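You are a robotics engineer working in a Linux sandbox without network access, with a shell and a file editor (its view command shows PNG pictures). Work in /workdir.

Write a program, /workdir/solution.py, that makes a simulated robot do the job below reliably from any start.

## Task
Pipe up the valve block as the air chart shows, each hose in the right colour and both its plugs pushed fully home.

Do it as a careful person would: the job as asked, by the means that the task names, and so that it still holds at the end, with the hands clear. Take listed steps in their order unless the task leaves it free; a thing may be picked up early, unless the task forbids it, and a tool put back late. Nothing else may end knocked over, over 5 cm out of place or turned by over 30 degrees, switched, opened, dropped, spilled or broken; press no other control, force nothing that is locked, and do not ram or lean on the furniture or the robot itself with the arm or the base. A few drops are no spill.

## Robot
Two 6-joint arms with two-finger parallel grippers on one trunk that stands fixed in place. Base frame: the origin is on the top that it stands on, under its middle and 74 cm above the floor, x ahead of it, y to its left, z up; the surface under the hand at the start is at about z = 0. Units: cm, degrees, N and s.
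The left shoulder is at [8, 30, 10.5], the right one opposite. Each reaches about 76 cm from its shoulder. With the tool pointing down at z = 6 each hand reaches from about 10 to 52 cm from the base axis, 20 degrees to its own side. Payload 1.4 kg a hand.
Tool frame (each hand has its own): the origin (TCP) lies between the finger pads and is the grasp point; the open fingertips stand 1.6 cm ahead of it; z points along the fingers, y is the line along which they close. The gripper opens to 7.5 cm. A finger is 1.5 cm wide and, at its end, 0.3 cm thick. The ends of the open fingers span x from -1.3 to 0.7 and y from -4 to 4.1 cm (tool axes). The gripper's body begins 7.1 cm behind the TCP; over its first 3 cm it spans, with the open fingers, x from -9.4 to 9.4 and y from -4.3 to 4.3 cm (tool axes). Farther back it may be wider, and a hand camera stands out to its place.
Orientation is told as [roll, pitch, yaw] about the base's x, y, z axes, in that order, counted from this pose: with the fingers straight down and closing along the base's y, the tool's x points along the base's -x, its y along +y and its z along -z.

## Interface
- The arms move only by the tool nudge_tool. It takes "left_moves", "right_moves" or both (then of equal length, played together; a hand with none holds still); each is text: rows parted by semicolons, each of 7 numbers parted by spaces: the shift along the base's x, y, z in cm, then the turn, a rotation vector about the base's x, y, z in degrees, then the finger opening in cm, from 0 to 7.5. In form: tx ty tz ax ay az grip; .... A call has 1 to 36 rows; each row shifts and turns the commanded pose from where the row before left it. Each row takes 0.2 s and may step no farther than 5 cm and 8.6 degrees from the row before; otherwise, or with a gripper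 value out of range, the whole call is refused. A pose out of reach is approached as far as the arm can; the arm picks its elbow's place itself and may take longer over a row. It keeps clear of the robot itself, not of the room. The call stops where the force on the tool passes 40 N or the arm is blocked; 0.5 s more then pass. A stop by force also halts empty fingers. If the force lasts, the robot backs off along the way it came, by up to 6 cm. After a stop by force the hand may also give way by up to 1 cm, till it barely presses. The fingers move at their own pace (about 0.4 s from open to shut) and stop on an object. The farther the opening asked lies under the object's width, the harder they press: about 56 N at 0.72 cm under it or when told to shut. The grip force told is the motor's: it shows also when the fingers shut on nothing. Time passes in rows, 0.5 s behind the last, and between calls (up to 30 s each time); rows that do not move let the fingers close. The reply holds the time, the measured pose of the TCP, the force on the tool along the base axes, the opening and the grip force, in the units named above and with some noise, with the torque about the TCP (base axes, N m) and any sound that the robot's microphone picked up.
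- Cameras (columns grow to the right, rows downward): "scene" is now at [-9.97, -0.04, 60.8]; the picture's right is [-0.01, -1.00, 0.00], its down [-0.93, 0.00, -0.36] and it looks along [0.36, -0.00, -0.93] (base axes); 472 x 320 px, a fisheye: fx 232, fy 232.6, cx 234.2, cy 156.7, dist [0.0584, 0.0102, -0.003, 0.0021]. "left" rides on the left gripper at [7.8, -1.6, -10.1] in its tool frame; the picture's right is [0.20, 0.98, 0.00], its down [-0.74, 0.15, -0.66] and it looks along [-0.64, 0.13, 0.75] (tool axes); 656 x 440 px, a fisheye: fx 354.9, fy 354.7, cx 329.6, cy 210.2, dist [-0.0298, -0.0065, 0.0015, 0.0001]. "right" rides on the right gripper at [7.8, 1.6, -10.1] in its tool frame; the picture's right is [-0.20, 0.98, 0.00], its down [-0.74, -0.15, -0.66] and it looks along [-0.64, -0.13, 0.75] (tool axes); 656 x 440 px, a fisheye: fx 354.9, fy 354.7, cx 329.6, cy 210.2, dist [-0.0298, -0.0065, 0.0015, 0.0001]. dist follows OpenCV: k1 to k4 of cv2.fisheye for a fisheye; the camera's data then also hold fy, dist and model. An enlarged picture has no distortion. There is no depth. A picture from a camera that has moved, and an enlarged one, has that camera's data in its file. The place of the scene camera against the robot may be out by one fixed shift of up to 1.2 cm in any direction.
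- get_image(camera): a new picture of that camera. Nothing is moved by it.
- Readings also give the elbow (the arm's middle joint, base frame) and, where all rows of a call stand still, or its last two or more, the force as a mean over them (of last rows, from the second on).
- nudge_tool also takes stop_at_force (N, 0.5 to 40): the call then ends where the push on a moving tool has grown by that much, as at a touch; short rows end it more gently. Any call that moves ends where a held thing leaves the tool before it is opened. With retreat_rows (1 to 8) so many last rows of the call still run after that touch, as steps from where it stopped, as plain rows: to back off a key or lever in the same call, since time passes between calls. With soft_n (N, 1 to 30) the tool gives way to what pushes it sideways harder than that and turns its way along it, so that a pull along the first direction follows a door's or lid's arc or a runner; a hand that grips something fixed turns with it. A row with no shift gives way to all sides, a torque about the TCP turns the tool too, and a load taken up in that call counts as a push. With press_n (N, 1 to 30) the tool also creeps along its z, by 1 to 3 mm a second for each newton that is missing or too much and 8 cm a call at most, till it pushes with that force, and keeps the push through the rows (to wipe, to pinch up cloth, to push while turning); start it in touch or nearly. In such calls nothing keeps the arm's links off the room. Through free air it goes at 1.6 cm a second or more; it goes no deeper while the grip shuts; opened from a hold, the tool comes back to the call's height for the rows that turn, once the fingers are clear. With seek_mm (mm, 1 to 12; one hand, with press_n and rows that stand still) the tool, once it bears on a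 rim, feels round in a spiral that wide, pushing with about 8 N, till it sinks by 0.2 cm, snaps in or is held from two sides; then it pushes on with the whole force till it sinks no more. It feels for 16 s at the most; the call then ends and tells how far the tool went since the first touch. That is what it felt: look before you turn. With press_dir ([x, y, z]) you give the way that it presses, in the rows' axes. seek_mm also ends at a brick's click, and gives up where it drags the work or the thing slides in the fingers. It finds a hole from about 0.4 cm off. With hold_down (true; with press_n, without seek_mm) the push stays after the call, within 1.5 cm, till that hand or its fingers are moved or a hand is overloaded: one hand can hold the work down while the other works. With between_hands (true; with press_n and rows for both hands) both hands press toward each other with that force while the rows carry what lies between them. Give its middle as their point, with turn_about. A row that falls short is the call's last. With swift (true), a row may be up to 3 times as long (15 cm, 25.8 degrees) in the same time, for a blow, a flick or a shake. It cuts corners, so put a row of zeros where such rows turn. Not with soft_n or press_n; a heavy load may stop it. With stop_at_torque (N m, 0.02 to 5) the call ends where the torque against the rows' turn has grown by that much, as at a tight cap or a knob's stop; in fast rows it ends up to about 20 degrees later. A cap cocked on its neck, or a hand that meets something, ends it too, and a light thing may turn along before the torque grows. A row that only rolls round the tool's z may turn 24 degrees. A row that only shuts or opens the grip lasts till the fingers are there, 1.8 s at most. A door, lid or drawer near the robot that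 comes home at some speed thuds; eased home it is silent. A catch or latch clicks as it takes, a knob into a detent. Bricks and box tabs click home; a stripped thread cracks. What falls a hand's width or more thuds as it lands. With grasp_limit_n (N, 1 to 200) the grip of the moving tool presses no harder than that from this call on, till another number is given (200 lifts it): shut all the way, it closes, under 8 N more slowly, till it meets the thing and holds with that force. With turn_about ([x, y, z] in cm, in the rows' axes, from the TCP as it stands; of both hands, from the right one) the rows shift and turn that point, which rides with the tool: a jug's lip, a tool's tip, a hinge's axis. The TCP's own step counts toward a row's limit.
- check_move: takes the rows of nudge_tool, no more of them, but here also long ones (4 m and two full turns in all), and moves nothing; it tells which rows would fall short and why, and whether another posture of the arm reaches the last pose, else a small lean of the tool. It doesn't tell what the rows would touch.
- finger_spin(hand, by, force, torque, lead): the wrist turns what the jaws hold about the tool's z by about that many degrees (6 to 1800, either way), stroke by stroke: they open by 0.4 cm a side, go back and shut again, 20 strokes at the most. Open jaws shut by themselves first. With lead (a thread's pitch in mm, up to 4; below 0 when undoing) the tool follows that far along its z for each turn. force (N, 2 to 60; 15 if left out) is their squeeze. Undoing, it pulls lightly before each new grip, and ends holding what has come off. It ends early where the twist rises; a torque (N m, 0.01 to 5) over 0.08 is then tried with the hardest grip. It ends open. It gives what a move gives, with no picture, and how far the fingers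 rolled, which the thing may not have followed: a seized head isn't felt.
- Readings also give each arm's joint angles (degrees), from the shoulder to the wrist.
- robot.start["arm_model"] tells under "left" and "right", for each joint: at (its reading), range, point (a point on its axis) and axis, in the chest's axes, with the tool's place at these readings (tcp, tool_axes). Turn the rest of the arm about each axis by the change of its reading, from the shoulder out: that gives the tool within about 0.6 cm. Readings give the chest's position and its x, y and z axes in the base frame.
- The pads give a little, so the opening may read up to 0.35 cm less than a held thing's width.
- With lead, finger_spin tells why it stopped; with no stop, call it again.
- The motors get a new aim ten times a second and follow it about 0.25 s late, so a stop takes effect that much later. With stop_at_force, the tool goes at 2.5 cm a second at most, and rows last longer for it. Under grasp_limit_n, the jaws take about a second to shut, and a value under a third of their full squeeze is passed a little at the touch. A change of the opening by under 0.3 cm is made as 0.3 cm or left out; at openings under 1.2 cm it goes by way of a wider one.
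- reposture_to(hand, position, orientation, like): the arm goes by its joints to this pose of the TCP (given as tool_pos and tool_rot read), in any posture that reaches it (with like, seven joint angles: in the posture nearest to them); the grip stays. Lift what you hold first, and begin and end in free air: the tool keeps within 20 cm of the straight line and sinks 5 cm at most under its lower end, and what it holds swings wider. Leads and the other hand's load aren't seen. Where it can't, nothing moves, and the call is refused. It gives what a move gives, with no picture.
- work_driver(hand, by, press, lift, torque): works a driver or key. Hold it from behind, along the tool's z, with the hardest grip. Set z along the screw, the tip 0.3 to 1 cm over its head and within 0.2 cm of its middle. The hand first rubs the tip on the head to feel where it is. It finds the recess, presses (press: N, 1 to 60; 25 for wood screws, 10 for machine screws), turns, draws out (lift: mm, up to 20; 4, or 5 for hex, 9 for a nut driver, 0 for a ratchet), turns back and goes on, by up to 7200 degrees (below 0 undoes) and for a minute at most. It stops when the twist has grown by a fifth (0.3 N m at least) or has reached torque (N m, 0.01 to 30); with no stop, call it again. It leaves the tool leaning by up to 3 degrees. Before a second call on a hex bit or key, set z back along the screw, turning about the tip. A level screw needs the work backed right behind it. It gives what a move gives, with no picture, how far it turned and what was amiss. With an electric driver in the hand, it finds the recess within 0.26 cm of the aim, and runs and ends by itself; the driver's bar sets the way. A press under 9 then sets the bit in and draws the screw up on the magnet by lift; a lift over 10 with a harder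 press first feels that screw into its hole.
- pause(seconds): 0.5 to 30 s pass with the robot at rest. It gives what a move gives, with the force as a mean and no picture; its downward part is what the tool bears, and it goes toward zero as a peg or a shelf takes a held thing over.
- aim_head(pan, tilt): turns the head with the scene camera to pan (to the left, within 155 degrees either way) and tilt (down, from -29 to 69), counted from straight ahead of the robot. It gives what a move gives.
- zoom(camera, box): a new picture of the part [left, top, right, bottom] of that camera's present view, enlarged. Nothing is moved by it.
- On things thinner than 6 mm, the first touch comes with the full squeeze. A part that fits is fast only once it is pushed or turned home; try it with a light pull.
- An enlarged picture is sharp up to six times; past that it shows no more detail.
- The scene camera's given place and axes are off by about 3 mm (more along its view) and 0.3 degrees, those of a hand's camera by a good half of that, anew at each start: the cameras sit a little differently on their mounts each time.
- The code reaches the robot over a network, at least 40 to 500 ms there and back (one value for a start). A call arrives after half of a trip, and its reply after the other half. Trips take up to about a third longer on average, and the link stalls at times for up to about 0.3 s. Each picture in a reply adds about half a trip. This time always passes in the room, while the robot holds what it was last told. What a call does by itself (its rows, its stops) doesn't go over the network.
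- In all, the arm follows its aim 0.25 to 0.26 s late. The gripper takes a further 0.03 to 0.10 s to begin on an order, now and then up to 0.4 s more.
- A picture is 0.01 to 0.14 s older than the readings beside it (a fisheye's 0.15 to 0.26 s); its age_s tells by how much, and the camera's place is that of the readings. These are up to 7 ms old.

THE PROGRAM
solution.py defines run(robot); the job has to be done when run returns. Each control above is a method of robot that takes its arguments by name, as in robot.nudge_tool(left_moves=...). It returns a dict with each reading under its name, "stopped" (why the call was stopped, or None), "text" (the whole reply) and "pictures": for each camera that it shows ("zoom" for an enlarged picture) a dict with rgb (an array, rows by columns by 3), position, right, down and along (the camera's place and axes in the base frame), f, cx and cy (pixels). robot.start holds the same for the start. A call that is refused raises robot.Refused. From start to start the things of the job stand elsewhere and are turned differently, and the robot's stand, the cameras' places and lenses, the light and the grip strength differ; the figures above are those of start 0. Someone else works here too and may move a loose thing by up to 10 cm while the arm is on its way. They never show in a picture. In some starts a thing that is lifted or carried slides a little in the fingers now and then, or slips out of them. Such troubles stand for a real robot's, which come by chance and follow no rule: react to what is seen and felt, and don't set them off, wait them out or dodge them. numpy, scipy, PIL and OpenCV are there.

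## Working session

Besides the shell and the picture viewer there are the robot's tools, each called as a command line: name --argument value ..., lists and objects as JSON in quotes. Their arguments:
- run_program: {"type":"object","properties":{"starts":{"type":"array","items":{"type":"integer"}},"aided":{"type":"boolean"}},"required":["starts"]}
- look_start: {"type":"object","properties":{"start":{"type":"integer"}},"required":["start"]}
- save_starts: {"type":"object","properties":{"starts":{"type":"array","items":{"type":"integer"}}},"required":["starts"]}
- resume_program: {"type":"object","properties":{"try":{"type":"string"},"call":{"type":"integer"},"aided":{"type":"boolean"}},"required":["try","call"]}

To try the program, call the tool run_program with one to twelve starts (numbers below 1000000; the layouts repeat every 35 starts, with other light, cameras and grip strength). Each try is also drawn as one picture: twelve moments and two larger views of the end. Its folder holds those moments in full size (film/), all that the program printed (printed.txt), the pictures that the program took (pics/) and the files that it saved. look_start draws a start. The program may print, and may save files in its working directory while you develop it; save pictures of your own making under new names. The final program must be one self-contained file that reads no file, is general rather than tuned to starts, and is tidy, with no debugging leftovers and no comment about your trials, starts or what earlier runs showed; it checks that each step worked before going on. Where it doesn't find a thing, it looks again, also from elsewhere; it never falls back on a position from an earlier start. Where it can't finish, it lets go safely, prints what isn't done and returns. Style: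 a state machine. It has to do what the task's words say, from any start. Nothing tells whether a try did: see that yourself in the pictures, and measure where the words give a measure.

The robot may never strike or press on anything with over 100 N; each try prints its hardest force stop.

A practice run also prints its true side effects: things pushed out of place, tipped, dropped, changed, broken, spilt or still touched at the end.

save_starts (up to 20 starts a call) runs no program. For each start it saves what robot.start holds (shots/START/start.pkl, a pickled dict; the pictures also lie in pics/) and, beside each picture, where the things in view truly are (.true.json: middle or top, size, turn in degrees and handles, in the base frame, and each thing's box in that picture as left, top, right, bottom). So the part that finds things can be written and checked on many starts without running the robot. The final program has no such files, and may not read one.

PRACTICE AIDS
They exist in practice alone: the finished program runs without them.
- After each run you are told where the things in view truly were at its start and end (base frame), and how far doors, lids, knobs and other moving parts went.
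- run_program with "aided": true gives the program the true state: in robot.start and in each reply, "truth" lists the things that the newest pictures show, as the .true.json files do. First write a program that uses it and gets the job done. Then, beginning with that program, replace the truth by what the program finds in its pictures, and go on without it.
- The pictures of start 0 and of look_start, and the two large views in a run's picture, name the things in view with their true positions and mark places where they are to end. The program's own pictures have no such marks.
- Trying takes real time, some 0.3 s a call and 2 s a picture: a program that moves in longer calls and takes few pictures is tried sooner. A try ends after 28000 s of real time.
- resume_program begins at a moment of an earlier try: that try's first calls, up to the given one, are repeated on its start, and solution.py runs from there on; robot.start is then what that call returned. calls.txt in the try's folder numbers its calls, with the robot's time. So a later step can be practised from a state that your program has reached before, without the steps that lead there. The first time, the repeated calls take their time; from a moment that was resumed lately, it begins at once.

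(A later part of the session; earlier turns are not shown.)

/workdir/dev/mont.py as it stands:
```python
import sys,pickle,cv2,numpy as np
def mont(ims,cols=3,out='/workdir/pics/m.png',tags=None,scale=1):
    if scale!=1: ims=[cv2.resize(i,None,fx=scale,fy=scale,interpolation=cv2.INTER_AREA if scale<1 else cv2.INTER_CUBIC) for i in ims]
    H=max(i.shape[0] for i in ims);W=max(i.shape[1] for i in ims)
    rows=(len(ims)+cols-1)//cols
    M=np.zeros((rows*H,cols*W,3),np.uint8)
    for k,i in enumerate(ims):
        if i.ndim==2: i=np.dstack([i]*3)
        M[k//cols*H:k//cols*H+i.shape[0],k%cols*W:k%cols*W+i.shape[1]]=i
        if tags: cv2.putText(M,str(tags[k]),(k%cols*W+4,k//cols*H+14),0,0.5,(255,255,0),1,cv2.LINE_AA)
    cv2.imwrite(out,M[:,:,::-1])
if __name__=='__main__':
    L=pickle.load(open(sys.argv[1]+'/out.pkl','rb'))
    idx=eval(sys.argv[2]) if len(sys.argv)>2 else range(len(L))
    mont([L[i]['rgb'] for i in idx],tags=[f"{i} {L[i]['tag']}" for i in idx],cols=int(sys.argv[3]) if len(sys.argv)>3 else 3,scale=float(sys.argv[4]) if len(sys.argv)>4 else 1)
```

```bash
cd /workdir; cat dev/src/p5_plan.py
```

```text
# ---------------------------------------------------------------- planning

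GRIP_BACK = 3.35
PAD = np.array([0.0, 0.0, 1.1])
FINGER_END = np.array([0.3, 0.0, 1.6])
OPENING = 2.8
STANDOFF = 3.5
LIFT = 7.0
LEAST_MARGIN = 3.0
GRIP_STYLES = [(turn, roll) for turn in (0, -15, 15) for roll in (0, -14, 14)]
LOOKOUTS = [np.array([x, y, z]) for x, y, z in (
    (0, 0, 5.0), (-2, 0, 5.0), (0, 0, 7.0), (2, 0, 5.0), (0, -2.5, 6.0), (0, 2.5, 6.0), (-4, 0, 5.0), (-3, 0, 7.0),
    (0, 0, 9.0), (0, 0, 3.5), (-2.5, 0, 3.5))]
JIG_BOXES = [([-0.3, -41.0, -5.0], [30.0, 37.0, -3.7]), ([0.0, -37.0, -5.0], [30.0, 36.0, 4.6]),
             ([1.5, -41.0, -5.0], [30.0, 37.0, 6.9]), ([2.8, -41.0, -5.0], [30.0, 37.0, 8.6]),
             ([17.0, -26.0, -5.0], [30.0, 26.0, 35.0])]
ROBOT_COLUMNS = np.array([(0.0, 0.0, 5.3, 60.0)] + [
    (base[0], base[1] + aside, 3.7, top) for base in ARM_BASE.values() for aside, top in ((0, 16.0), (-6.5, 2.0), (6.5, 2.0))])


def hand_points(side):
    """The outline of the gripper with its camera and wrist, in the tool's frame."""
    fingers = [np.linspace([tip, sign * (OPENING / 2 + 0.3), 1.6], [root, sign * (OPENING / 2 + 2.0), -5.3], 6)
               for tip, root in ((0.7, 1.4), (-1.3, -9.4)) for sign in (-1, 1)]
    rail = itertools.product((1.4, -4.0, -9.4), (-4.3, 0.0, 4.3), (-7.1, -10.1))
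    wrist = itertools.product((0.0, -8.8), (-4.0, 4.0), (-15.0, -22.0))
    camera = np.array([8.8, -1.8 * SIDES[side], -11.2]) + list(itertools.product((-2.0, 0.0, 2.0), repeat=3))
    return np.vstack([*fingers, list(rail), list(wrist), camera])


HAND = {side: hand_points(side) for side in SIDES}


def plug_grip(plug, turn=0.0, roll=0.0):
    """The hand's pose that holds a plug by its body, with the camera over the hose."""
    pitch = np.clip(np.degrees(np.arcsin(plug.axis[2])), -7.0, 7.0)
    rot = tool_axes(bearing(plug.axis) + turn, LEAN + pitch, roll)
    return Pose(plug.at(GRIP_BACK) - rot @ PAD, rot)


def hose_grip(point, yaw, lean):
    """The hand's pose whose fingertips rest on the table on either side of a hose."""
    rot = tool_axes(yaw, lean)
    return Pose(np.append(point[:2], -0.45) - rot @ FINGER_END, rot)


def port_grip(jig, port, depth):
    return plug_grip(plug_in_port(jig, port, None, depth))


def polar_pose(side, radius, outward, height=TRAVEL_Z, lean=30.0):
    azimuth = SIDES[side] * outward
    return Pose(ARM_BASE[side] + radius * heading(azimuth) + height * UP, tool_axes(azimuth, lean))


def joined(side, poses):
    return [pose for start, goal in zip(poses, poses[1:]) for pose in swung(side, start, goal)]


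def parking_poses(side):
    return [polar_pose(side, 30.0, 100.0), polar_pose(side, 39.0, 135.0)]


def turning_pose(side, pose, radius=24.0):
    """A high pose in which the arm swings round its base to where it faces `pose`."""
    return polar_pose(side, radius, SIDES[side] * bearing(pose.place(WRIST) - ARM_BASE[side]), 17.0)


class Room:
    """What the hands must keep clear of, and the ways that do."""

    def __init__(self, jig, table, seated):
        self.jig = jig
        boxes = JIG_BOXES + [(port_point(port) - [3.3, 0.7, 0.7], port_point(port) + [0.0, 0.7, 0.7]) for port in seated]
        totes = jig.local(table.points[table.totes > 0])
        for sign in SIDES.values():
            tote = totes[sign * totes[:, 1] > 42.0]
            if len(tote):
                boxes.append(([*tote[:, :2].min(axis=0) - 0.8, -5.0], [70.0, tote[:, 1].max() + 0.8, 3.2]))
        self.lows, self.highs = np.array(boxes).swapaxes(0, 1)

    def clearance(self, side, pose):
        """The free space round a hand, less what its true pose may be off by."""
        points = pose.place(HAND[side])[:, None]
        local = self.jig.local(points)
        boxes = np.linalg.norm(np.maximum(np.maximum(self.lows - local, local - self.highs), 0.0), axis=-1)
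        columns = np.maximum(np.linalg.norm(points[..., :2] - ROBOT_COLUMNS[:, :2], axis=-1) - ROBOT_COLUMNS[:, 2],
                             points[..., 2] - ROBOT_COLUMNS[:, 3])
        slack = 0.2 + 0.07 * np.linalg.norm(HAND[side], axis=1)
        own = min((columns.min(axis=1) - slack).min(), np.linalg.norm((pose.pos - ARM_BASE[side])[:2]) - 14.3)
        return min((boxes.min(axis=1) - slack).min(), 3.0 * own)

    def awkwardness(self, side, pose):
        """From 0 for an easy pose to about 5 for a tight one; infinite if it cannot be taken."""
        clearance = self.clearance(side, pose)
        margin = min(joint_margin(side, pose), joint_margin(side, pose.shifted(4.0 * UP))) if clearance > 0 else 0.0
        if margin < LEAST_MARGIN:
            return np.inf
        return 2.0 * ramp(margin, 18.0, LEAST_MARGIN) + 2.5 * ramp(clearance, 1.5, 0.0)

    def passable(self, side, path, room, floor):
        return all(pose.pos[2] > floor and self.clearance(side, pose) > room and joint_margin(side, pose) > 1.5
                   for pose in path)

    def way_in(self, side, grip):
        """Poses that lead from the turning pose to a lookout over `grip`, or None."""
        for offset in LOOKOUTS:
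            lookout = grip.shifted(offset)
            if not self.passable(side, [lookout], 1.8, 0.0):
                continue
            for rise, radius in itertools.product((4.0, 2.0, 0.0), (24.0, 30.0, 19.0)):
                above = lookout.shifted(rise * UP)
                turning = turning_pose(side, above, radius)
                path = [turning] + swung(side, turning, above) + [lookout]
                if self.passable(side, path, 1.6, lookout.pos[2] - 0.5):
                    return path
        return None

    def way_across(self, side, start, goal):
        """Poses that lift something from `start`, carry it over and lower it to `goal`, or None."""
        for height, back in itertools.product((LIFT + 1.5, LIFT - 0.5), (0.0, 3.0, 6.0)):
            first, last = (Pose(np.append(pose.pos[:2], height), pose.rot) for pose in (start, goal))
            via = first.shifted(-back * AHEAD)
            for across in (straight(via, last), swung(side, via, last)):
                if self.passable(side, [first, via], 0.0, 0.0) and self.passable(side, across[1:], 0.7, 6.0):
                    return [first, via] + across + [goal]
        return None


@dataclass
class Move:
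    """One trip of a hand: it fits a plug, pushes home a half-fitted one, or only shifts a hose."""
    kind: str
    cost: float
    side: str
    plug: Plug
    grip: Pose
    goal: Pose = None
    port: int = None
    style: tuple = (0.0, 0.0)
    way_in: list = field(default_factory=list)


class Planner:
    """Chooses the next move from what lies on the table."""

    def __init__(self, room, lines, hoses, failures, shifts):
        self.room, self.lines, self.hoses, self.failures, self.shifts = room, lines, hoses, failures, shifts
        self.port_costs = {(side, port): room.awkwardness(side, port_grip(room.jig, port, -STANDOFF))
                           + ramp(joint_margin(side, port_grip(room.jig, port, HOME_DEPTH)), 25.0, 10.0) * 3.0
                           for side in SIDES for port in range(len(PORT_Y))}

    def next_move(self):
        wanted = list(self.wanted())
        fits = [move for want in wanted for move in self.fits(*want)]
        shift_cost = 5.5 + self.shifts
        move = self.first_passable(move for move in fits if move.cost < shift_cost)
        if move is None:
            shifts = [move for want in wanted for move in self.shifts_of(*want)]
            move = self.first_passable(shifts) or self.first_passable(fits)
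        return move

    def first_passable(self, moves):
        for move in sorted(moves, key=lambda move: move.cost)[:40]:
            if move.kind == "push" or self.room.way_across(move.side, move.grip, move.goal):
                move.way_in = self.room.way_in(move.side, move.grip)
                if move.way_in:
                    return move
        return None

    def wanted(self):
        """The plugs that may be fitted next: each with its hose, its fittings and a bias."""
        taken = {plug.port for hose in self.hoses for plug in hose.plugs}
        half_done = {hose.plugs[0].colour for hose in self.hoses if len(hose.loose()) == 1}
        for hose in self.hoses:
            lines = [line for line in self.lines if line.colour == hose.plugs[0].colour]
            if len(hose.loose()) == 1:
                seat = next(plug.port for plug in hose.plugs if plug.port is not None)
                ports = [port for line in lines if seat in line.ports for port in line.ports if port not in taken]
                yield hose, hose.loose()[0], ports, -1.5
            elif hose.loose() and hose.plugs[0].colour not in half_done:
                nearness = ramp(hose.path[:, 0].mean(), 32.0, 12.0)
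                for end, plug in enumerate(sorted(hose.plugs, key=lambda plug: -plug.middle[1])):
                    yield hose, plug, [line.ports[end] for line in lines if taken.isdisjoint(line.ports)], nearness

    def clutter(self, hose, plug):
        """Points of all that lies about, but for a plug and the hose just behind it."""
        points = [other.path for other in self.hoses if other is not hose] + [hose.path_from(plug)[14:]]
        points += [other.at(np.arange(0.0, PLUG_LENGTH, 0.5)[:, None])
                   for each in self.hoses for other in each.plugs if other is not plug]
        return np.vstack(points)

    @staticmethod
    def crowding(clutter, plug):
        body = plug.at(np.array([[1.6], [2.6], [3.6], [4.4]]))
        return 6.0 * ramp(np.linalg.norm(clutter[:, None, :2] - body[:, :2], axis=-1).min(), 2.1, 0.9)

    def setback(self, kind, side, place):
        """The cost of trying again what has failed here before."""
        return sum(1.5 + 1.5 * (move.side == side) for move in self.failures
                   if move.kind == kind and np.linalg.norm(move.grip.pos - place) < 3.0)

    def fits(self, hose, plug, ports, bias):
        if not plug.score or not (hose.sure or len(hose.loose()) == 2):
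            return
        crowding = self.crowding(self.clutter(hose, plug), plug)
        for side, style in itertools.product(SIDES, GRIP_STYLES):
            grip = plug_grip(plug, *style)
            cost = bias + crowding + np.abs(style).sum() / 15.0 + self.setback("fit", side, grip.pos)
            cost += self.room.awkwardness(side, grip)
            for port in ports:
                total = cost + self.port_costs[side, port] + 0.01 * abs(PORT_Y[port])
                if np.isfinite(total):
                    yield Move("fit", total, side, plug, grip, port_grip(self.room.jig, port, -STANDOFF), port, style)

    def push_for(self, plug):
        grip = plug_grip(plug)
        return self.first_passable(
            Move("push", self.port_costs[side, plug.port] + self.setback("push", side, grip.pos), side, plug, grip,
                 port=plug.port) for side in SIDES if np.isfinite(self.port_costs[side, plug.port]))

    def shifts_of(self, hose, plug, ports, bias):
        """Moves that take a hose behind its plug and lay the plug where it is easy to take."""
        path, clutter = hose.path_from(plug), self.clutter(hose, plug)
        far = next(other for other in hose.plugs if other is not plug)
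        anchor = path[-1] if far.port is None else path[max(len(path) - round(SAG_LENGTH / TRACE_STEP), 0)]
        places = []
        for x, y, extra in itertools.product(np.arange(15.0, 29.0, 3.0), np.arange(-20.0, 21.0, 4.0), (0, -25, 25)):
            middle = np.array([x, plug.middle[1] + y, BODY_R])
            turn = wrap(bearing(middle - anchor) - bearing(plug.middle - anchor)) + extra
            motion = Pose(middle - spin(UP * turn) @ plug.middle, spin(UP * turn))
            laid, distance = plug.moved(motion), np.linalg.norm(middle - plug.middle)
            stretch = np.linalg.norm(laid.at(PLUG_LENGTH) - path[-1]) - 0.92 * HOSE_LENGTH[plug.colour]
            if distance < 4.0 or (far.port is not None and stretch > 0):
                continue
            ease = min(np.mean([self.room.awkwardness(side, plug_grip(laid).shifted(slip * AHEAD)) for slip in (-2, 2)])
                       + min(self.port_costs[side, port] for port in ports) for side in SIDES)
            push = max(np.linalg.norm(plug.middle - anchor) - np.linalg.norm(middle - anchor), 0.0)
            places.append((ease + self.crowding(clutter, laid) + 0.06 * distance + 0.1 * push + abs(extra) / 30.0, motion))
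        places = [place for place in sorted(places, key=lambda place: place[0])[:12] if np.isfinite(place[0])]
        others = np.vstack([other.path for other in self.hoses if other is not hose] + [
            other.at(np.arange(0.0, PLUG_LENGTH)[:, None]) for each in self.hoses for other in each.plugs])
        for index, side, flip, lean in itertools.product(range(4, min(len(path) - 2, 30), 2), SIDES, (0, 180), (8, 25)):
            if path[index, 2] > 1.2:
                continue
            grip = hose_grip(path[index], bearing(path[index - 2] - path[index + 2]) + flip, lean)
            cost = (bias + self.room.awkwardness(side, grip) + 0.15 * index + self.setback("shift", side, grip.pos)
                    + 6.0 * ramp(np.linalg.norm((others - path[index])[:, :2], axis=1).min(), 2.4, 1.0))
            for ease, motion in places if np.isfinite(cost) else []:
                goal = (motion @ grip).shifted(0.9 * UP)
                total = cost + ease + 0.5 * self.room.awkwardness(side, goal)
                if np.isfinite(total):
                    yield Move("shift", total, side, plug, grip, goal)
                    break
```

```bash
cd /workdir; cat dev/src/p6_rig.py dev/rec.py dev/lib.py
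```

```text
# ---------------------------------------------------------------- the robot

class Snag(Exception):
    """A step did not work out; the job backs off and plans again."""


class Rig:
    """The robot's controls in terms of poses."""

    def __init__(self, robot):
        self.robot = robot
        self.take(robot.start)
        self.grip = {side: 7.5 for side in SIDES}
        self.lens = {name: Picture(data) for name, data in robot.start["pictures"].items()}
        self.mount = {side: self.pose[side].inverse() @ self.lens[side].pose for side in SIDES}
        self.head_shift = np.zeros(3)

    def take(self, reading):
        self.reading = reading
        self.pose = {side: Pose(np.array(reading[side + "_tool_pos"], float), Rotation.from_euler(
            "xyz", reading[side + "_tool_rot"], degrees=True).as_matrix() @ TOOL_DOWN) for side in SIDES}

    def width(self, side):
        return self.reading[side + "_grip_width"]

    def aim_head(self, pan, tilt):
        self.robot.aim_head(pan=pan, tilt=tilt)
        self.take(self.robot.pause(seconds=0.5))
        self.lens["scene"] = Picture(self.robot.get_image(camera="scene")["pictures"]["scene"])

    def hand_picture(self, side, around=None):
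        """A picture from a hand camera, enlarged on points in the tool's frame if given."""
        if around is None:
            picture = self.lens[side] = Picture(self.robot.get_image(camera=side)["pictures"][side])
        else:
            picture = self.zoom(side, self.lens[side].pixels(around, self.mount[side]))
        self.pose[side] = picture.pose @ self.mount[side].inverse()
        return picture

    def head_picture(self, around):
        picture = self.zoom("scene", self.lens["scene"].pixels(around - self.head_shift))
        picture.pose = picture.pose.shifted(self.head_shift)
        return picture

    def zoom(self, camera, pixels):
        lens = self.lens[camera]
        pixels = pixels.reshape(-1, 2)
        low = np.clip(pixels.min(axis=0), 0, lens.size - 20)
        high = np.clip(pixels.max(axis=0), low + 16, lens.size - 1)
        reply = self.robot.zoom(camera=camera, box=[int(v) for v in (*low, *high)])
        return Picture(reply["pictures"]["zoom"], lens.gains)

    @staticmethod
    def steps(last, path, stride):
        """Rows of shift and turn that lead from a pose through a list of others."""
        rows = []
        for pose in path:
            shift, turn = pose.pos - last.pos, spin_of(pose.rot @ last.rot.T)
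            count = int(np.ceil(max(np.linalg.norm(shift) / stride, np.linalg.norm(turn) / 8.0, 0.5)))
            rows += [np.concatenate([shift, turn]) / count] * count
            last = pose
        return rows

    def play(self, rows, **options):
        """Plays rows for one or both hands; returns why the robot stopped, if it did."""
        length = max(len(r) for r in rows.values())
        for first in range(0, length, 36):
            for side, moves in rows.items():
                moves = (moves + [np.zeros(6)] * length)[first:min(first + 36, length)]
                options[side + "_moves"] = "; ".join(
                    " ".join(f"{v:.3f}" for v in (*move, self.grip[side])) for move in moves)
            self.take(self.robot.nudge_tool(**options))
            if self.reading["stopped"]:
                return self.reading["stopped"]
        return None

    def follow(self, paths, stride=4.0, rest=1, **options):
        """Leads hands through lists of poses; raises Snag if the move is cut short."""
        rows = {side: self.steps(self.pose[side], path, stride) + [np.zeros(6)] * rest for side, path in paths.items()}
        stopped = self.play(rows, **options)
        if stopped:
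            raise Snag(stopped)
        for side, path in paths.items():
            error = path[-1].inverse() @ self.pose[side]
            if np.linalg.norm(error.pos) > 2.5 or np.linalg.norm(spin_of(error.rot)) > 8.0:
                raise Snag("the hand did not arrive")

    def set_grip(self, side, opening):
        self.grip[side] = opening
        self.play({side: [np.zeros(6)] * 2})


class Thrust:
    """A straight push or pull on the held plug that allows for the give of the joints."""

    def __init__(self, rig, side, tip, direction):
        self.rig, self.side, self.tip, self.direction = rig, side, tip, direction
        self.start = self.aim = rig.pose[side]
        self.force = 0.0

    def travel(self):
        return (self.rig.pose[self.side].place(self.tip) - self.start.place(self.tip)) @ self.direction

    def bear(self, force, lead):
        """Asks for `force`, a little ahead of where the tip is; False if the robot broke off."""
        rig, side = self.rig, self.side
        pose = self.start.shifted((self.travel() + lead) * self.direction)
        aim = strained(side, pose, pose.place(self.tip), force * self.direction)
        stopped = rig.play({side: rig.steps(self.aim, [aim], 0.6) + [np.zeros(6)] * 2})
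        slack = force > 13.0 and -np.dot(rig.reading[side + "_contact_force"], self.direction) < 4.0
        self.aim, self.force = (rig.pose[side], 0.0) if stopped or slack else (aim, force)
        return not (stopped or slack)

    def relax(self):
        if self.force:
            self.bear(0.0, -0.015 * self.force)

import pickle as _pk, time as _time
class Rec:
    """Development wrapper: keeps pictures, readings and notes."""
    def __init__(s,robot):
        s.r=robot; s.start=robot.start; s.Refused=robot.Refused; s.last=robot.start; s.pics=[]; s.n=0; s.tag=''
        s.f=open('log.txt','w'); s.truth=None
    def __getattr__(s,name):
        def call(**k):
            r=getattr(s.r,name)(**k); s.n+=1
            if 'left_tool_pos' in r: s.last=r
            if r.get('truth'): s.truth=r['truth']
            for c,p in r.get('pictures',{}).items():
                p=dict(p); p.update(tag=s.tag,cam=k.get('camera'),truth=r.get('truth'),call=s.n,read={a:b for a,b in s.last.items() if a not in('pictures','truth','arm_model','text')})
                s.pics.append(p)
            if name=='nudge_tool':
                for h in('left','right'):
                    if h+'_moves' in k:
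                        extra=[l for l in r['text'].split('\n') if not l.startswith(('left_','right_','chest','head','time_s','left joints','right joints'))]
                        s.log('   .',h,'n',k[h+'_moves'].count(';')+1,r[h+'_tool_pos'],r[h+'_tool_rot'],'F',r.get(h+'_mean force',r[h+'_contact_force']),'w',r[h+'_grip_width'],{a:b for a,b in k.items() if 'moves' not in a} or '',extra or '')
            return r
        return call
    def log(s,*a):
        with np.printoptions(precision=2,suppress=True,linewidth=200):
            print('[%d %.0fs p%d]'%(s.n,s.last['time_s'],len(s.pics)-1),*[('%.2f'%v if isinstance(v,(float,np.floating)) else v) for v in a],file=s.f,flush=True)
    def save(s,**extra):
        for p in s.pics: p['rgb']=np.asarray(p['rgb'])
        _pk.dump(s.pics,open('out.pkl','wb'))
        if extra: _pk.dump(extra,open('extra.pkl','wb'))
import glob,pickle,sys,time
sys.path.insert(0,'/workdir/dev')
from mont import mont
def note(*a): pass
for _f in sorted(glob.glob('/workdir/dev/src/p*.py')): exec(compile(open(_f).read(),_f,'exec'))
np.set_printoptions(precision=2,suppress=True,linewidth=170)
def load(r): return pickle.load(open(glob.glob('/workdir/runs/'+r)[0]+'/out.pkl','rb'))
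def u8(i,g=1.): return (255*np.clip(i/255,0,1)**g).astype(np.uint8)
def draw_plug(pic,plug,outline,half=170,g=0.6):
    im=u8(pic.rgb,g).copy(); pts,_=PlugFinder(pic,plug.colour,outline).edges(plug.middle[None],plug.axis[None])
    for q in pic.pixels(pts[0]): cv2.circle(im,tuple((q*8).astype(int)),9,(0,255,0),-1,cv2.LINE_AA,3)
    c=pic.pixels(plug.at(2.7)); 
    return cv2.getRectSubPix(im,(2*half,2*half),(float(c[0]),float(c[1])))
def tool_of(p):
    h=p['cam']; rd=p['read']
    return Pose(np.array(rd[h+'_tool_pos']),Rotation.from_euler('xyz',rd[h+'_tool_rot'],degrees=True).as_matrix()@TOOL_DOWN)
def true_plugs(truth):
    out=[]
    for k,t in enumerate(truth):
        if 'plug' in t['name']: out.append((t['name'].split()[0],np.array(t['centre'])))
    return out
def draw_map(table,pics,hoses=(),plugs=()):
    im=u8(mosaic(pics,table.points),0.8).copy()
    px=lambda p:tuple((((table.flat(np.asarray(p))-table.points[0,0])[1::-1]/MAP_STEP)*8).astype(int))
    for k,h in enumerate(hoses):
        for q in h.path: cv2.circle(im,px(q),12,[(0,255,0),(255,0,255),(0,255,255),(255,255,0),(255,0,0)][k%5],-1,cv2.LINE_AA,3)
    for p in plugs:
        cv2.line(im,px(p.at(0)),px(p.at(4.5)),(255,0,0),1,cv2.LINE_AA,3); cv2.circle(im,px(p.at(0)),20,(255,0,0),-1,cv2.LINE_AA,3)
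    return np.ascontiguousarray(im[::-1,::-1])
```

```bash
cd /workdir; cat dev/e8.py; echo ------; cat dev/e9.py
```

```text
def true_plugs(truth):
    out=[]
    ends=[np.array(c) for t in truth if 'air hose' in t['name'] for c in t['corners']]
    for t in truth:
        if 'plug' in t['name']:
            c=np.array(t['centre']); e=min(ends,key=lambda e:abs(np.linalg.norm(e-c)-2.2))
            out.append((t['name'].split()[0],c,unit(c-e),t['name']))
    return out
def run(robot):
    R=Rec(robot); R.steps=[]
    try: go(R)
    finally: R.save(steps=R.steps)
GRIP=3.1
def grasp_pose(plug,up=0):
    rot=tool_axes(bearing(plug.axis))
    return Pose(plug.at(GRIP)-1.1*rot[:,2]+UP*up,rot)
def box(p,h): return p+np.array([[a,b,c] for a in(-h,h) for b in(-h,h) for c in (-h/2,h/2)])
def go(R):
    rig=Rig(R)
    rig.follow({s:first_way_to_park(s,rig.pose[s]) for s in SIDES})
    R.tag='full'; rig.aim_head(0,52)
    R.tag='table'
    def survey(): return [rig.head_picture(np.array([[a,b,0] for a in(5,44) for b in ys])) for ys in((20,62),(-22,22),(-58,-20))]
    tiles=survey()
    jig=find_jig_roughly(tiles)
    R.tag='block'
    blocks=[rig.head_picture(jig.place([[0,y+b,z] for b in(-11.5,11.5) for z in(-2,5)])) for y in(21,0,-26)]
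    jig=refine_jig(blocks,jig)
    R.tag='chart'; chart=rig.head_picture(jig.place([CHART_FOOT+LEFT*b-CHART_DOWN*c for b in(-24,24) for c in(-2,31)]))
    fm=face_landmarks(blocks,jig); cm=chart_landmarks(chart,jig)
    jig=jig.shifted(UP*(PORT_Z-jig.pos[2]))
    R.log(jig.pos)
    todo={('blue',1):[1,0],('blue',-1):[2,3],('orange',1):[6,5],('orange',-1):[7,8],('white',1):[4],('white',-1):[9]}
    def truth():
        R.tag='truth'; R.get_image(camera='scene'); return true_plugs(R.truth)
    for n in range(3):
        best=None
        for col,c,d,name in truth():
            if c[2]>1.5 or c[0]>31 or n==0 and col=='white': continue
            k=(col,1 if d[1]>0 else -1)
            if col not in [a for a,b in todo] or not todo[k]: continue
            for side in SIDES:
                P=grasp_pose(Plug(col,c,d)); Q=Pose(jig.place(port_point(todo[k][0])+[-6,0,1]),tool_axes(0))
                m=min(joint_margin(side,x) for x in(P,P.shifted(UP*9),Q,Q.shifted(UP*4)))
                if m>8 and np.linalg.norm((c-ARM_BASE[side])[:2])>21 and np.linalg.norm((P.place([9,0,-11])-ARM_BASE[side])[:2])>14:
                    if best is None or c[0]>best[0]: best=(c[0],side,Plug(col,c,d),k,name)
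        if best is None: break
        _,side,plug,k,name=best; port=todo[k][0]; del todo[(k[0],1)],todo[(k[0],-1)]
        R.log('PLUG',name,side,plug.middle,bearing(plug.axis),'port',port)
        rig.grip[side]=2.8
        P=grasp_pose(plug,3.5)
        rig.follow({side:joined(side,[rig.pose[side],polar_pose(side,30,100),polar_pose(side,26,0,15),P.shifted(UP*6)])+[P]})
        R.tag='hover'; rig.hand_picture(side)
        for it in range(2):
            pic=rig.hand_picture(side,rig.pose[side].local(box(plug.middle,4)))
            plug=sight_loose_plug(pic,plug,3.0); R.log('hover',plug.middle,bearing(plug.axis),plug.axis[2],plug.score)
            if it==0: rig.follow({side:[grasp_pose(plug,2.0)]})
        if plug.score<0.4:
            rig.follow({side:[P.shifted(UP*6)]}); continue
        rig.follow({side:[grasp_pose(plug,0.0)]},stride=0.7)
        R.tag='down'; around=np.array([[a,b,1.1] for a in(-2.6,2.6) for b in(-2.6,2.6)])
        pic=rig.hand_picture(side,around); p=sight_loose_plug(pic,plug,1.0); R.log('down',rig.pose[side].local(p.at(GRIP)),p.score)
        rig.set_grip(side,0)
        top=rig.pose[side].shifted(UP*7)
        rig.follow({side:[top]},stride=2)
        fwd=spin(-LEFT*LEAN)@TOOL_DOWN
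        ax=fwd.T@AHEAD
        held=Plug(plug.colour,np.array([0,0,1.1])+(GRIP-2.25)*ax,ax)
        def look_held():
            R.tag='held'; pic=rig.hand_picture(side,around)
            h=sight_held_plug(pic,held.moved(rig.pose[side]),rig.pose[side].rot[:,1],5.0).moved(rig.pose[side].inverse())
            R.log('held',h.at(GRIP),h.at(0),turn_onto(ax,h.axis),h.score); R.pics[-1]['held']=(h.colour,h.middle,h.axis); return h
        held=look_held()
        Q=Pose(jig.place(port_point(port)+[-3.5,0,0])-fwd@held.at(0),fwd)
        rig.follow({side:straight(top,Q.shifted(UP*2))+[Q]},stride=2.5)
        guess=[jig.inverse()]
        def look():
            R.tag='port'; pic=rig.hand_picture(side)
            cam=locate_camera(pic,guess[0]@pic.pose,fm,cm)
            if cam is None: R.log('no pnp'); return None,None
            guess[0]=cam@pic.pose.inverse()
            tool=guess[0]@rig.pose[side]; p=held.moved(tool)
            R.log('   tip',p.at(0)-port_point(port),'ang',turn_onto(AHEAD,p.axis),'tool',tool_angles(tool.rot))
            return tool,p
        held=look_held()
        off=np.array(OFFS[n])
        for gap in(2.0,1.2,0.7,0.4):
            tool,p=look()
            turn=turn_onto(p.axis,AHEAD)-AHEAD*tool_angles(tool.rot)[2]*(gap>1)
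            want=tool.turned(turn,p.at(0)).shifted(port_point(port)-gap*AHEAD+off-p.at(0))
            now=rig.pose[side]
            rig.follow({side:[Pose(now.pos+jig.rot@(want.pos-tool.pos),spin(jig.rot@turn)@now.rot)]},stride=0.6,rest=2)
        tool,p=look()
        R.tag='before'; rig.hand_picture(side,around)
        if n<2:
            P0=rig.pose[side]; aim=P0; tip0=held.moved(P0).at(0); d0=p.at(0)[0]
            def go_to(depth,F,rest=2):
                nonlocal aim
                D=P0.shifted(AHEAD*depth); new=strained(side,D,tip0+AHEAD*depth,AHEAD*F)
                st=rig.play({side:rig.steps(aim,[new],0.6)+[np.zeros(6)]*rest}); aim=new
                M=rig.pose[side]; e=held.moved(M).at(0)-tip0
                R.log('  push',depth+d0,F,'tip',e+AHEAD*d0,'rot',spin_of(M.rot@P0.rot.T),'dq',arm_joints(side,new)-arm_joints(side,M),'M',rig.reading[side+'_moment'],st)
                R.steps.append((side,new.pos,new.rot,dict((k,v) for k,v in rig.reading.items() if k!='pictures')))
                return e[0],st
            d,st=go_to(0.25-d0,0)
            for F in (3,6,9,12,15,18,21,24,27,30):
                d,st=go_to(d+0.1,F)
                if F in(12,21,30): look()
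                if st: break
            if not st:
                look(); go_to(d,0,3)
                look(); held=look_held(); look()
                go_to(d,-8); look(); go_to(d,0,3)
        else:
            rig.play({side:[np.zeros(6)]*5},press_n=25,press_dir=[1,0,0],seek_mm=4)
            look(); held=look_held(); look()
            rig.play({side:[np.r_[-0.2,0,0,0,0,0]]*6},stop_at_force=10)
        rig.set_grip(side,2.4)
        R.tag='open'; rig.hand_picture(side,around)
        now=rig.pose[side]
        rig.play({side:rig.steps(now,[now.shifted(-3*now.rot[:,2]),now.shifted(np.array([-4,0,8]))],1.5)})
        R.tag='after'; rig.hand_picture(side)
        rig.follow({side:joined(side,[rig.pose[side],polar_pose(side,26,0,17),polar_pose(side,30,100),polar_pose(side,39,135)])})
        R.log('TRUE',[(c,d) for col,c,d,nm in truth() if nm==name and c[2]>2])
    R.tag='table'; survey()
OFFS=[(0,0,0)]*3
------
def first_way_to_park(side, start):
    yaw, lean, roll = tool_angles(start.rot)
    top = Pose(np.append(start.pos[:2], max(TRAVEL_Z, start.pos[2])), tool_axes(yaw, max(lean, 12.0), roll))
    return straight(start, top) + joined(side, [top]+parking_poses(side))
def run(robot):
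    rig=Rig(robot); out=[]
    rig.follow({s:first_way_to_park(s,rig.pose[s]) for s in SIDES})
    side='left'
    rig.follow({side:joined(side,[rig.pose[side],polar_pose(side,30,100),polar_pose(side,28,0,15)])})
    def sweep(tag,poses):
        last=rig.pose[side]; rows=[]
        for p in poses:
            rows.append(' '.join('%.3f'%v for v in (*(p.pos-last.pos),*spin_of(p.rot@last.rot.T),2.8))); last=p
        try: t=robot.check_move(left_moves='; '.join(rows))['text']
        except robot.Refused as e: t='REFUSED '+str(e)
        out.append((tag,[(p.pos,p.rot) for p in poses],t))
    for z in (1.6,5.4,9):
        for lean in (38,8):
            for yaw in (0,20,-20,45,-45,70,-70,90,-90,110,-110):
                rot=tool_axes(yaw,lean)
                sweep((z,lean,yaw),[Pose(ARM_BASE[side]+np.array([r,0,z]),rot) for r in np.r_[28,np.arange(25,4,-0.6)]])
    for lean in (38,8):
        for yaw in (-90,-130,-50):
            for y in (0,-6,6):
                sweep(('post',lean,yaw,y),[Pose(np.array([x,y,1.6]),tool_axes(yaw,lean)) for x in np.r_[20,np.arange(16,0,-0.6)]])
    import pickle; pickle.dump(out,open('probe.pkl','wb'))
```

```bash
cd /workdir; cut -c1-260 runs/011_start2/log.txt | head -120; ls runs/011_start2
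```

```text
[1 8s p-1]    . left n 35 [-21.37, 57.45, 18.68] [-0.1, -29.5, 135.4] F [1.4, -1.3, -0.6] w 7.50  
[1 8s p-1]    . right n 35 [-21.34, -57.57, 18.97] [0.1, -29.8, -135.2] F [2.2, 2.0, -1.5] w 7.50  
[11 10s p7] [37.28  0.01  4.8 ]
[12 10s p8] PLUG blue hose plug left [30.3  3.1  0.7] -92.60 port 2
[13 21s p8]    . left n 36 [33.56, 20.97, 14.09] [0.4, -27.5, -36.6] F [-1.7, 0.8, -0.4] w 2.83  
[14 25s p8]    . left n 15 [30.08, 4.98, 5.49] [-0.1, -30.0, -92.1] F [-0.7, 0.0, 1.2] w 2.83  
[16 25s p10] hover [30.55  2.38  1.24] -94.08 0.03 0.63
[17 27s p10]    . left n 2 [30.36, 3.77, 4.19] [-0.4, -29.6, -93.9] F [-0.6, 1.7, -0.1] w 2.83  
[18 27s p11] hover [30.46  2.3   1.22] -94.47 0.03 0.59
[19 29s p11]    . left n 4 [30.59, 3.59, 2.27] [0.1, -30.1, -94.5] F [0.1, -0.3, 1.2] w 2.83  
[20 29s p12] down [ 0.24 -0.19  1.06] 0.62
[21 31s p12]    . left n 2 [30.6, 3.56, 2.23] [0.1, -30.2, -94.7] F [-1.26, 1.06, 1.64] w 1.23  
[22 33s p12]    . left n 5 [30.62, 3.45, 8.99] [0.4, -30.4, -95.1] F [-0.6, -0.1, -1.4] w 1.23  
[23 33s p13] held [0.26 0.12 0.98] [-2.48  0.12  2.43] [ 0. -2.  0.] 0.53
[24 38s p13]    . left n 16 [30.03, 7.77, 5.94] [0.1, -29.5, -1.3] F [-0.3, -0.4, 1.0] w 1.23  
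[25 38s p14] held [0.28 0.13 0.95] [-2.45  0.13  2.41] [ 0.  -1.9  0. ] 0.64
[26 38s p15]    tip [-3.7   0.5   0.16] ang [ 0.   -1.42  1.02] tool [ 1.06 29.52  1.62]
[27 41s p15]    . left n 5 [31.93, 7.42, 5.83] [-1.5, -28.7, 0.0] F [-0.54, 0.81, -0.35] w 1.23  
[28 41s p16]    tip [-1.95  0.01 -0.02] ang [ 0.   -0.27  1.23] tool [ 1.23 28.37  0.22]
[29 43s p16]    . left n 4 [32.54, 7.44, 5.94] [-1.8, -28.5, -1.1] F [-1.58, 1.21, -0.63] w 1.23  
[30 43s p17]    tip [-1.39 -0.04  0.06] ang [-0.    0.04  0.07] tool [ 0.07 28.06 -0.04]
[31 45s p17]    . left n 4 [33.28, 7.53, 5.79] [-1.8, -28.4, -1.1] F [-1.56, 1.23, -0.52] w 1.23  
[32 45s p18]    tip [-0.65  0.03 -0.11] ang [-0.    0.15  0.1 ] tool [ 0.1  27.95 -0.03]
[33 47s p18]    . left n 3 [33.68, 7.42, 6.01] [-1.9, -28.7, -1.4] F [-1.33, 1.25, -0.54] w 1.23  
[34 47s p19]    tip [-0.25 -0.12  0.15] ang [ 0.   -0.12 -0.29] tool [-0.29 28.22 -0.16]
[36 49s p20]    . left n 3 [34.04, 7.43, 5.99] [-1.7, -28.5, -1.6] F [-2.42, 1.71, -0.47] w 1.23  
[36 49s p20]   push 0.25 0 tip [0.04 0.03 0.02] rot [ 0.24  0.27 -0.16] dq [-0.18  0.12  0.05 -0.53 -0.   -0.02] M [-0.02, 0.0, 0.06] None
[37 50s p20]    . left n 4 [34.24, 7.51, 6.0] [-1.6, -29.1, -1.6] F [-0.07, -1.03, -0.35] w 1.23  
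[37 50s p20]   push 0.14 3 tip [0.25 0.11 0.07] rot [ 0.31 -0.33 -0.11] dq [-0.04  0.06 -0.15 -2.27  1.13  0.33] M [-0.01, 0.1, 0.01] None
[38 52s p20]    . left n 5 [34.39, 7.57, 6.03] [-1.6, -29.1, -1.5] F [-5.45, 2.91, -3.59] w 1.23  
[38 52s p20]   push 0.35 6 tip [0.4  0.18 0.1 ] rot [ 0.31 -0.33 -0.01] dq [-0.15  0.23 -0.38 -4.75  2.55  0.2 ] M [-0.05, 0.11, 0.04] None
[39 54s p20]    . left n 5 [34.69, 7.61, 6.04] [-1.8, -29.2, -1.3] F [-8.89, 1.22, -3.14] w 1.23  
[39 54s p20]   push 0.50 9 tip [0.7  0.22 0.11] rot [ 0.13 -0.43  0.09] dq [ 0.01  0.19 -0.48 -6.9   4.12  0.29] M [0.03, 0.13, 0.03] None
[40 56s p20]    . left n 5 [35.15, 7.56, 6.05] [-1.5, -29.8, -1.4] F [-9.94, 2.99, -3.28] w 1.23  
[40 56s p20]   push 0.80 12 tip [1.17 0.18 0.16] rot [ 0.38 -1.04  0.14] dq [-0.27  0.06 -0.58 -8.94  4.92  0.3 ] M [-0.02, 0.24, 0.03] None
[41 56s p21]    tip [ 0.95 -0.01  0.05] ang [ 0.   -0.48 -0.36] tool [-0.36 28.58  0.2 ]
[42 58s p21]    . left n 5 [35.45, 7.64, 6.1] [-1.1, -29.6, -1.5] F [-16.4, 2.64, -2.09] w 1.23  
[42 58s p21]   push 1.27 15 tip [1.47 0.27 0.2 ] rot [ 0.73 -0.84  0.23] dq [ -0.54   0.14  -0.58 -12.07   6.05   0.08] M [-0.02, 0.12, 0.07] None
[43 60s p21]    . left n 5 [35.75, 7.69, 6.11] [-1.2, -29.5, -1.4] F [-25.43, 5.76, -2.68] w 1.23  
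[43 60s p21]   push 1.57 18 tip [1.77 0.32 0.2 ] rot [ 0.65 -0.74  0.28] dq [ -0.51   0.17  -0.71 -14.61   7.58   0.07] M [-0.91, -2.0, -0.21] None
[44 61s p21]    . left n 5 [35.32, 7.66, 6.02] [-1.1, -28.4, -1.8] F [-37.4, 9.54, -0.58] w 1.25  ['stops so far: 1, the hardest at 40 N', 'stopped in row 5 (left hand): the force on the tool passed its limit at 40 N (the readings are from after the stop); the
[44 61s p21]   push 1.87 21 tip [1.32 0.27 0.05] rot [ 0.77  0.35 -0.08] dq [ -1.11   0.52  -1.15 -18.18   9.45  -0.36] M [-0.07, -0.74, -0.19] stopped in row 5 (left hand): the force on the tool passed its limit at 40 N (the readings are from after the stop);
[45 61s p22]    tip [1.22 0.01 0.06] ang [ 0.    0.51 -0.51] tool [-0.52 27.59  0.53]
[46 64s p22]    . left n 2 [35.17, 7.61, 5.97] [-1.1, -28.1, -2.0] F [-0.1, -0.02, 0.1] w 2.45  ['stops so far: 1, the hardest at 40 N']
[48 66s p23]    . left n 6 [31.82, 7.48, 13.95] [-1.5, -29.5, -2.0] F [0.1, -0.2, -2.5] w 2.45  ['stops so far: 1, the hardest at 40 N']
[50 75s p24]    . left n 36 [-12.93, 60.43, 19.82] [0.1, -30.5, 122.7] F [0.8, -1.7, -1.1] w 2.45  ['stops so far: 1, the hardest at 40 N']
[51 76s p24]    . left n 4 [-21.18, 57.59, 19.1] [0.0, -30.0, 135.7] F [-0.6, 0.6, 0.7] w 2.45  ['stops so far: 1, the hardest at 40 N']
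[52 76s p25] TRUE [(array([36.5,  8. ,  4.5]), array([ 1.  , -0.05,  0.  ]))]
[53 76s p26] PLUG orange hose plug right [ 24.  -43.2   0.7] -82.23 port 7
[54 85s p26]    . right n 36 [27.23, -38.18, 12.32] [0.4, -26.6, -54.7] F [0.7, -0.5, 0.6] w 2.83  ['stops so far: 1, the hardest at 40 N']
[55 87s p26]    . right n 7 [23.6, -41.71, 5.05] [-0.2, -29.2, -81.6] F [0.0, 0.9, 1.1] w 2.83  ['stops so far: 1, the hardest at 40 N']
[57 87s p28] hover [ 23.68 -43.32   1.06] -79.61 0.02 0.56
[58 89s p28]    . right n 2 [23.42, -41.85, 3.89] [-0.2, -30.0, -80.7] F [0.9, 0.6, 0.5] w 2.83  ['stops so far: 1, the hardest at 40 N']
[59 89s p29] hover [ 23.72 -43.32   1.1 ] -79.34 0.02 0.55
[60 91s p29]    . right n 4 [23.43, -41.79, 2.25] [-0.1, -30.5, -79.5] F [-0.4, 0.3, 0.6] w 2.83  ['stops so far: 1, the hardest at 40 N']
[61 91s p30] down [0.23 0.05 1.3 ] 0.56
[62 93s p30]    . right n 2 [23.39, -41.92, 2.22] [-0.2, -30.5, -79.4] F [-0.24, 1.0, 2.12] w 1.25  ['stops so far: 1, the hardest at 40 N']
[63 95s p30]    . right n 5 [23.64, -42.09, 9.24] [0.4, -30.9, -79.7] F [0.3, 0.4, -0.4] w 1.25  ['stops so far: 1, the hardest at 40 N']
[64 95s p31] held [ 0.29 -0.07  1.16] [-2.42 -0.07  2.67] [ 0.  -0.8  0. ] 0.67
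[65 99s p31]    . right n 14 [29.93, -17.94, 6.01] [-0.8, -29.6, -0.1] F [1.1, -0.1, 1.2] w 1.25  ['stops so far: 1, the hardest at 40 N']
[66 99s p32] held [ 0.24 -0.07  1.23] [-2.47 -0.07  2.74] [-0.  -0.9 -0. ] 0.68
[67 99s p33]    tip [-3.69 -0.47  0.02] ang [ 0.    0.6  -2.78] tool [-2.78 28.5   0.32]
[68 102s p33]    . right n 5 [31.52, -17.73, 5.73] [-0.9, -29.8, 2.7] F [-1.54, -1.02, -0.89] w 1.25  ['stops so far: 1, the hardest at 40 N']
[69 102s p34]    tip [-2.25  0.06 -0.27] ang [-0.    0.52  0.28] tool [ 0.27 28.58  0.28]
[70 105s p34]    . right n 4 [32.49, -17.69, 5.87] [-1.2, -30.4, 3.0] F [-1.49, -0.46, -0.54] w 1.25  ['stops so far: 1, the hardest at 40 N']
[71 105s p35]    tip [-1.28  0.11 -0.08] ang [-0.    0.03  0.41] tool [ 0.41 29.07  0.08]
[72 106s p35]    . right n 3 [33.05, -17.71, 5.98] [-1.3, -30.5, 2.8] F [-1.76, -0.69, -1.0] w 1.25  ['stops so far: 1, the hardest at 40 N']
[73 106s p36]    tip [-0.71  0.11  0.03] ang [ 0.   -0.06  0.13] tool [ 0.13 29.16  0.04]
[74 108s p36]    . right n 3 [33.42, -17.93, 5.84] [-1.5, -30.4, 2.6] F [-1.68, -0.51, -0.55] w 1.25  ['stops so far: 1, the hardest at 40 N']
[75 108s p37]    tip [-0.33 -0.16 -0.09] ang [ 0.   -0.03 -0.15] tool [-0.15 29.13 -0.16]
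[77 111s p38]    . right n 3 [33.79, -18.03, 5.72] [-1.5, -29.7, 2.7] F [-3.41, -0.94, -0.08] w 1.25  ['stops so far: 1, the hardest at 40 N']
[77 111s p38]   push 0.25 0 tip [ 0.05 -0.11 -0.17] rot [-0.04  0.68  0.09] dq [ 0.23 -0.08 -0.03 -0.48  0.4   0.16] M [0.01, -0.02, -0.03] None
[78 112s p38]    . right n 5 [33.77, -17.89, 5.77] [-1.6, -29.7, 3.0] F [-3.5, -1.25, -1.31] w 1.25  ['stops so far: 1, the hardest at 40 N']
[78 112s p38]   push 0.15 3 tip [ 0.03  0.04 -0.12] rot [-0.12  0.68  0.34] dq [-0.02 -0.38  0.22 -3.41  1.31  0.23] M [0.0, 0.07, -0.05] None
[79 114s p38]    . right n 5 [33.88, -17.96, 5.84] [-1.5, -30.1, 2.8] F [-2.8, -0.34, -0.85] w 1.25  ['stops so far: 1, the hardest at 40 N']
[79 114s p38]   push 0.13 6 tip [ 0.14 -0.04 -0.03] rot [-0.02  0.29  0.19] dq [ 0.12 -0.22 -0.03 -5.88  2.21  0.29] M [0.01, 0.12, -0.04] None
[80 116s p38]    . right n 5 [34.0, -18.03, 5.87] [-1.6, -30.2, 2.7] F [-9.73, -1.41, -3.13] w 1.25  ['stops so far: 1, the hardest at 40 N']
[80 116s p38]   push 0.24 9 tip [ 0.27 -0.12  0.01] rot [-0.1   0.18  0.04] dq [ 0.1  -0.13 -0.2  -8.73  3.    0.23] M [-0.01, 0.19, -0.05] None
[81 118s p38]    . right n 5 [34.05, -18.07, 5.89] [-1.7, -30.3, 2.7] F [-16.6, -1.51, 0.91] w 1.25  ['stops so far: 1, the hardest at 40 N']
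[81 118s p38]   push 0.37 12 tip [ 0.32 -0.16  0.04] rot [-0.18  0.08 -0.01] dq [ -0.03   0.08  -0.51 -11.59   3.77   0.15] M [0.01, 0.04, -0.12] None
[82 118s p39]    tip [-0.03 -0.17 -0.25] ang [-0.    0.82  0.18] tool [ 0.18 28.28 -0.18]
[83 120s p39]    . right n 5 [34.16, -18.06, 5.85] [-1.9, -30.0, 2.8] F [-21.63, -2.2, 4.3] w 1.25  ['stops so far: 1, the hardest at 40 N']
[83 120s p39]   push 0.42 15 tip [ 0.42 -0.16 -0.02] rot [-0.37  0.37 -0.01] dq [ -0.06  -0.38  -0.24 -14.72   4.7    0.16] M [-0.01, -0.01, -0.08] None
[84 122s p39]    . right n 5 [34.23, -18.09, 5.92] [-1.9, -29.9, 2.7] F [-23.16, -1.5, 3.5] w 1.25  ['stops so far: 1, the hardest at 40 N']
[84 122s p39]   push 0.52 18 tip [ 0.49 -0.19  0.04] rot [-0.37  0.47 -0.11] dq [ -0.08  -0.33  -0.22 -17.89   5.63   0.07] M [0.02, 0.05, -0.11] None
[85 123s p39]    . right n 5 [34.28, -18.05, 5.93] [-2.0, -30.0, 2.8] F [-24.81, -4.14, 2.05] w 1.25  ['stops so far: 1, the hardest at 40 N']
[85 123s p39]   push 0.59 21 tip [ 0.54 -0.15  0.06] rot [-0.45  0.36 -0.06] dq [ -0.3   -0.31  -0.39 -20.7    6.4    0.01] M [0.03, 0.11, -0.11] None
[86 123s p40]    tip [-0.03 -0.16 -0.31] ang [-0.    1.59  0.18] tool [ 0.19 27.51 -0.41]
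[87 125s p40]    . right n 5 [33.85, -18.03, 5.77] [-1.9, -28.9, 2.9] F [-1.4, -0.4, -0.3] w 1.25  ['stops so far: 2, the hardest at 40 N', 'stopped in row 4 (right hand): the arm was blocked; the commanded pose is now the measured one']
[87 125s p40]   push 0.64 24 tip [ 0.09 -0.12 -0.17] rot [-0.42  1.47  0.09] dq [ -0.51  -0.28  -0.59 -24.54   7.81  -0.27] M [-0.04, -0.04, 0.0] stopped in row 4 (right hand): the arm was blocked; the commanded pose is now the measured one
[88 127s p40]    . right n 2 [34.09, -18.09, 5.83] [-1.8, -29.6, 2.6] F [0.24, 0.61, -0.32] w 2.45  ['stops so far: 2, the hardest at 40 N']
[90 129s p41]    . right n 6 [30.65, -17.91, 13.96] [-1.2, -30.6, 3.1] F [-0.1, 0.0, -1.0] w 2.45  ['stops so far: 2, the hardest at 40 N']
[92 137s p42]    . right n 36 [-21.64, -57.88, 18.8] [-0.4, -29.9, -135.3] F [2.0, 1.9, -1.3] w 2.45  ['stops so far: 2, the hardest at 40 N']
[93 138s p42]    . right n 1 [-21.7, -57.82, 18.85] [-0.4, -29.9, -135.4] F [0.78, 0.66, -0.59] w 2.45  ['stops so far: 2, the hardest at 40 N']
[94 138s p43] TRUE []
calls.txt
extra.pkl
film
film.png
log.txt
out.pkl
pics
printed.txt
solution.py
```

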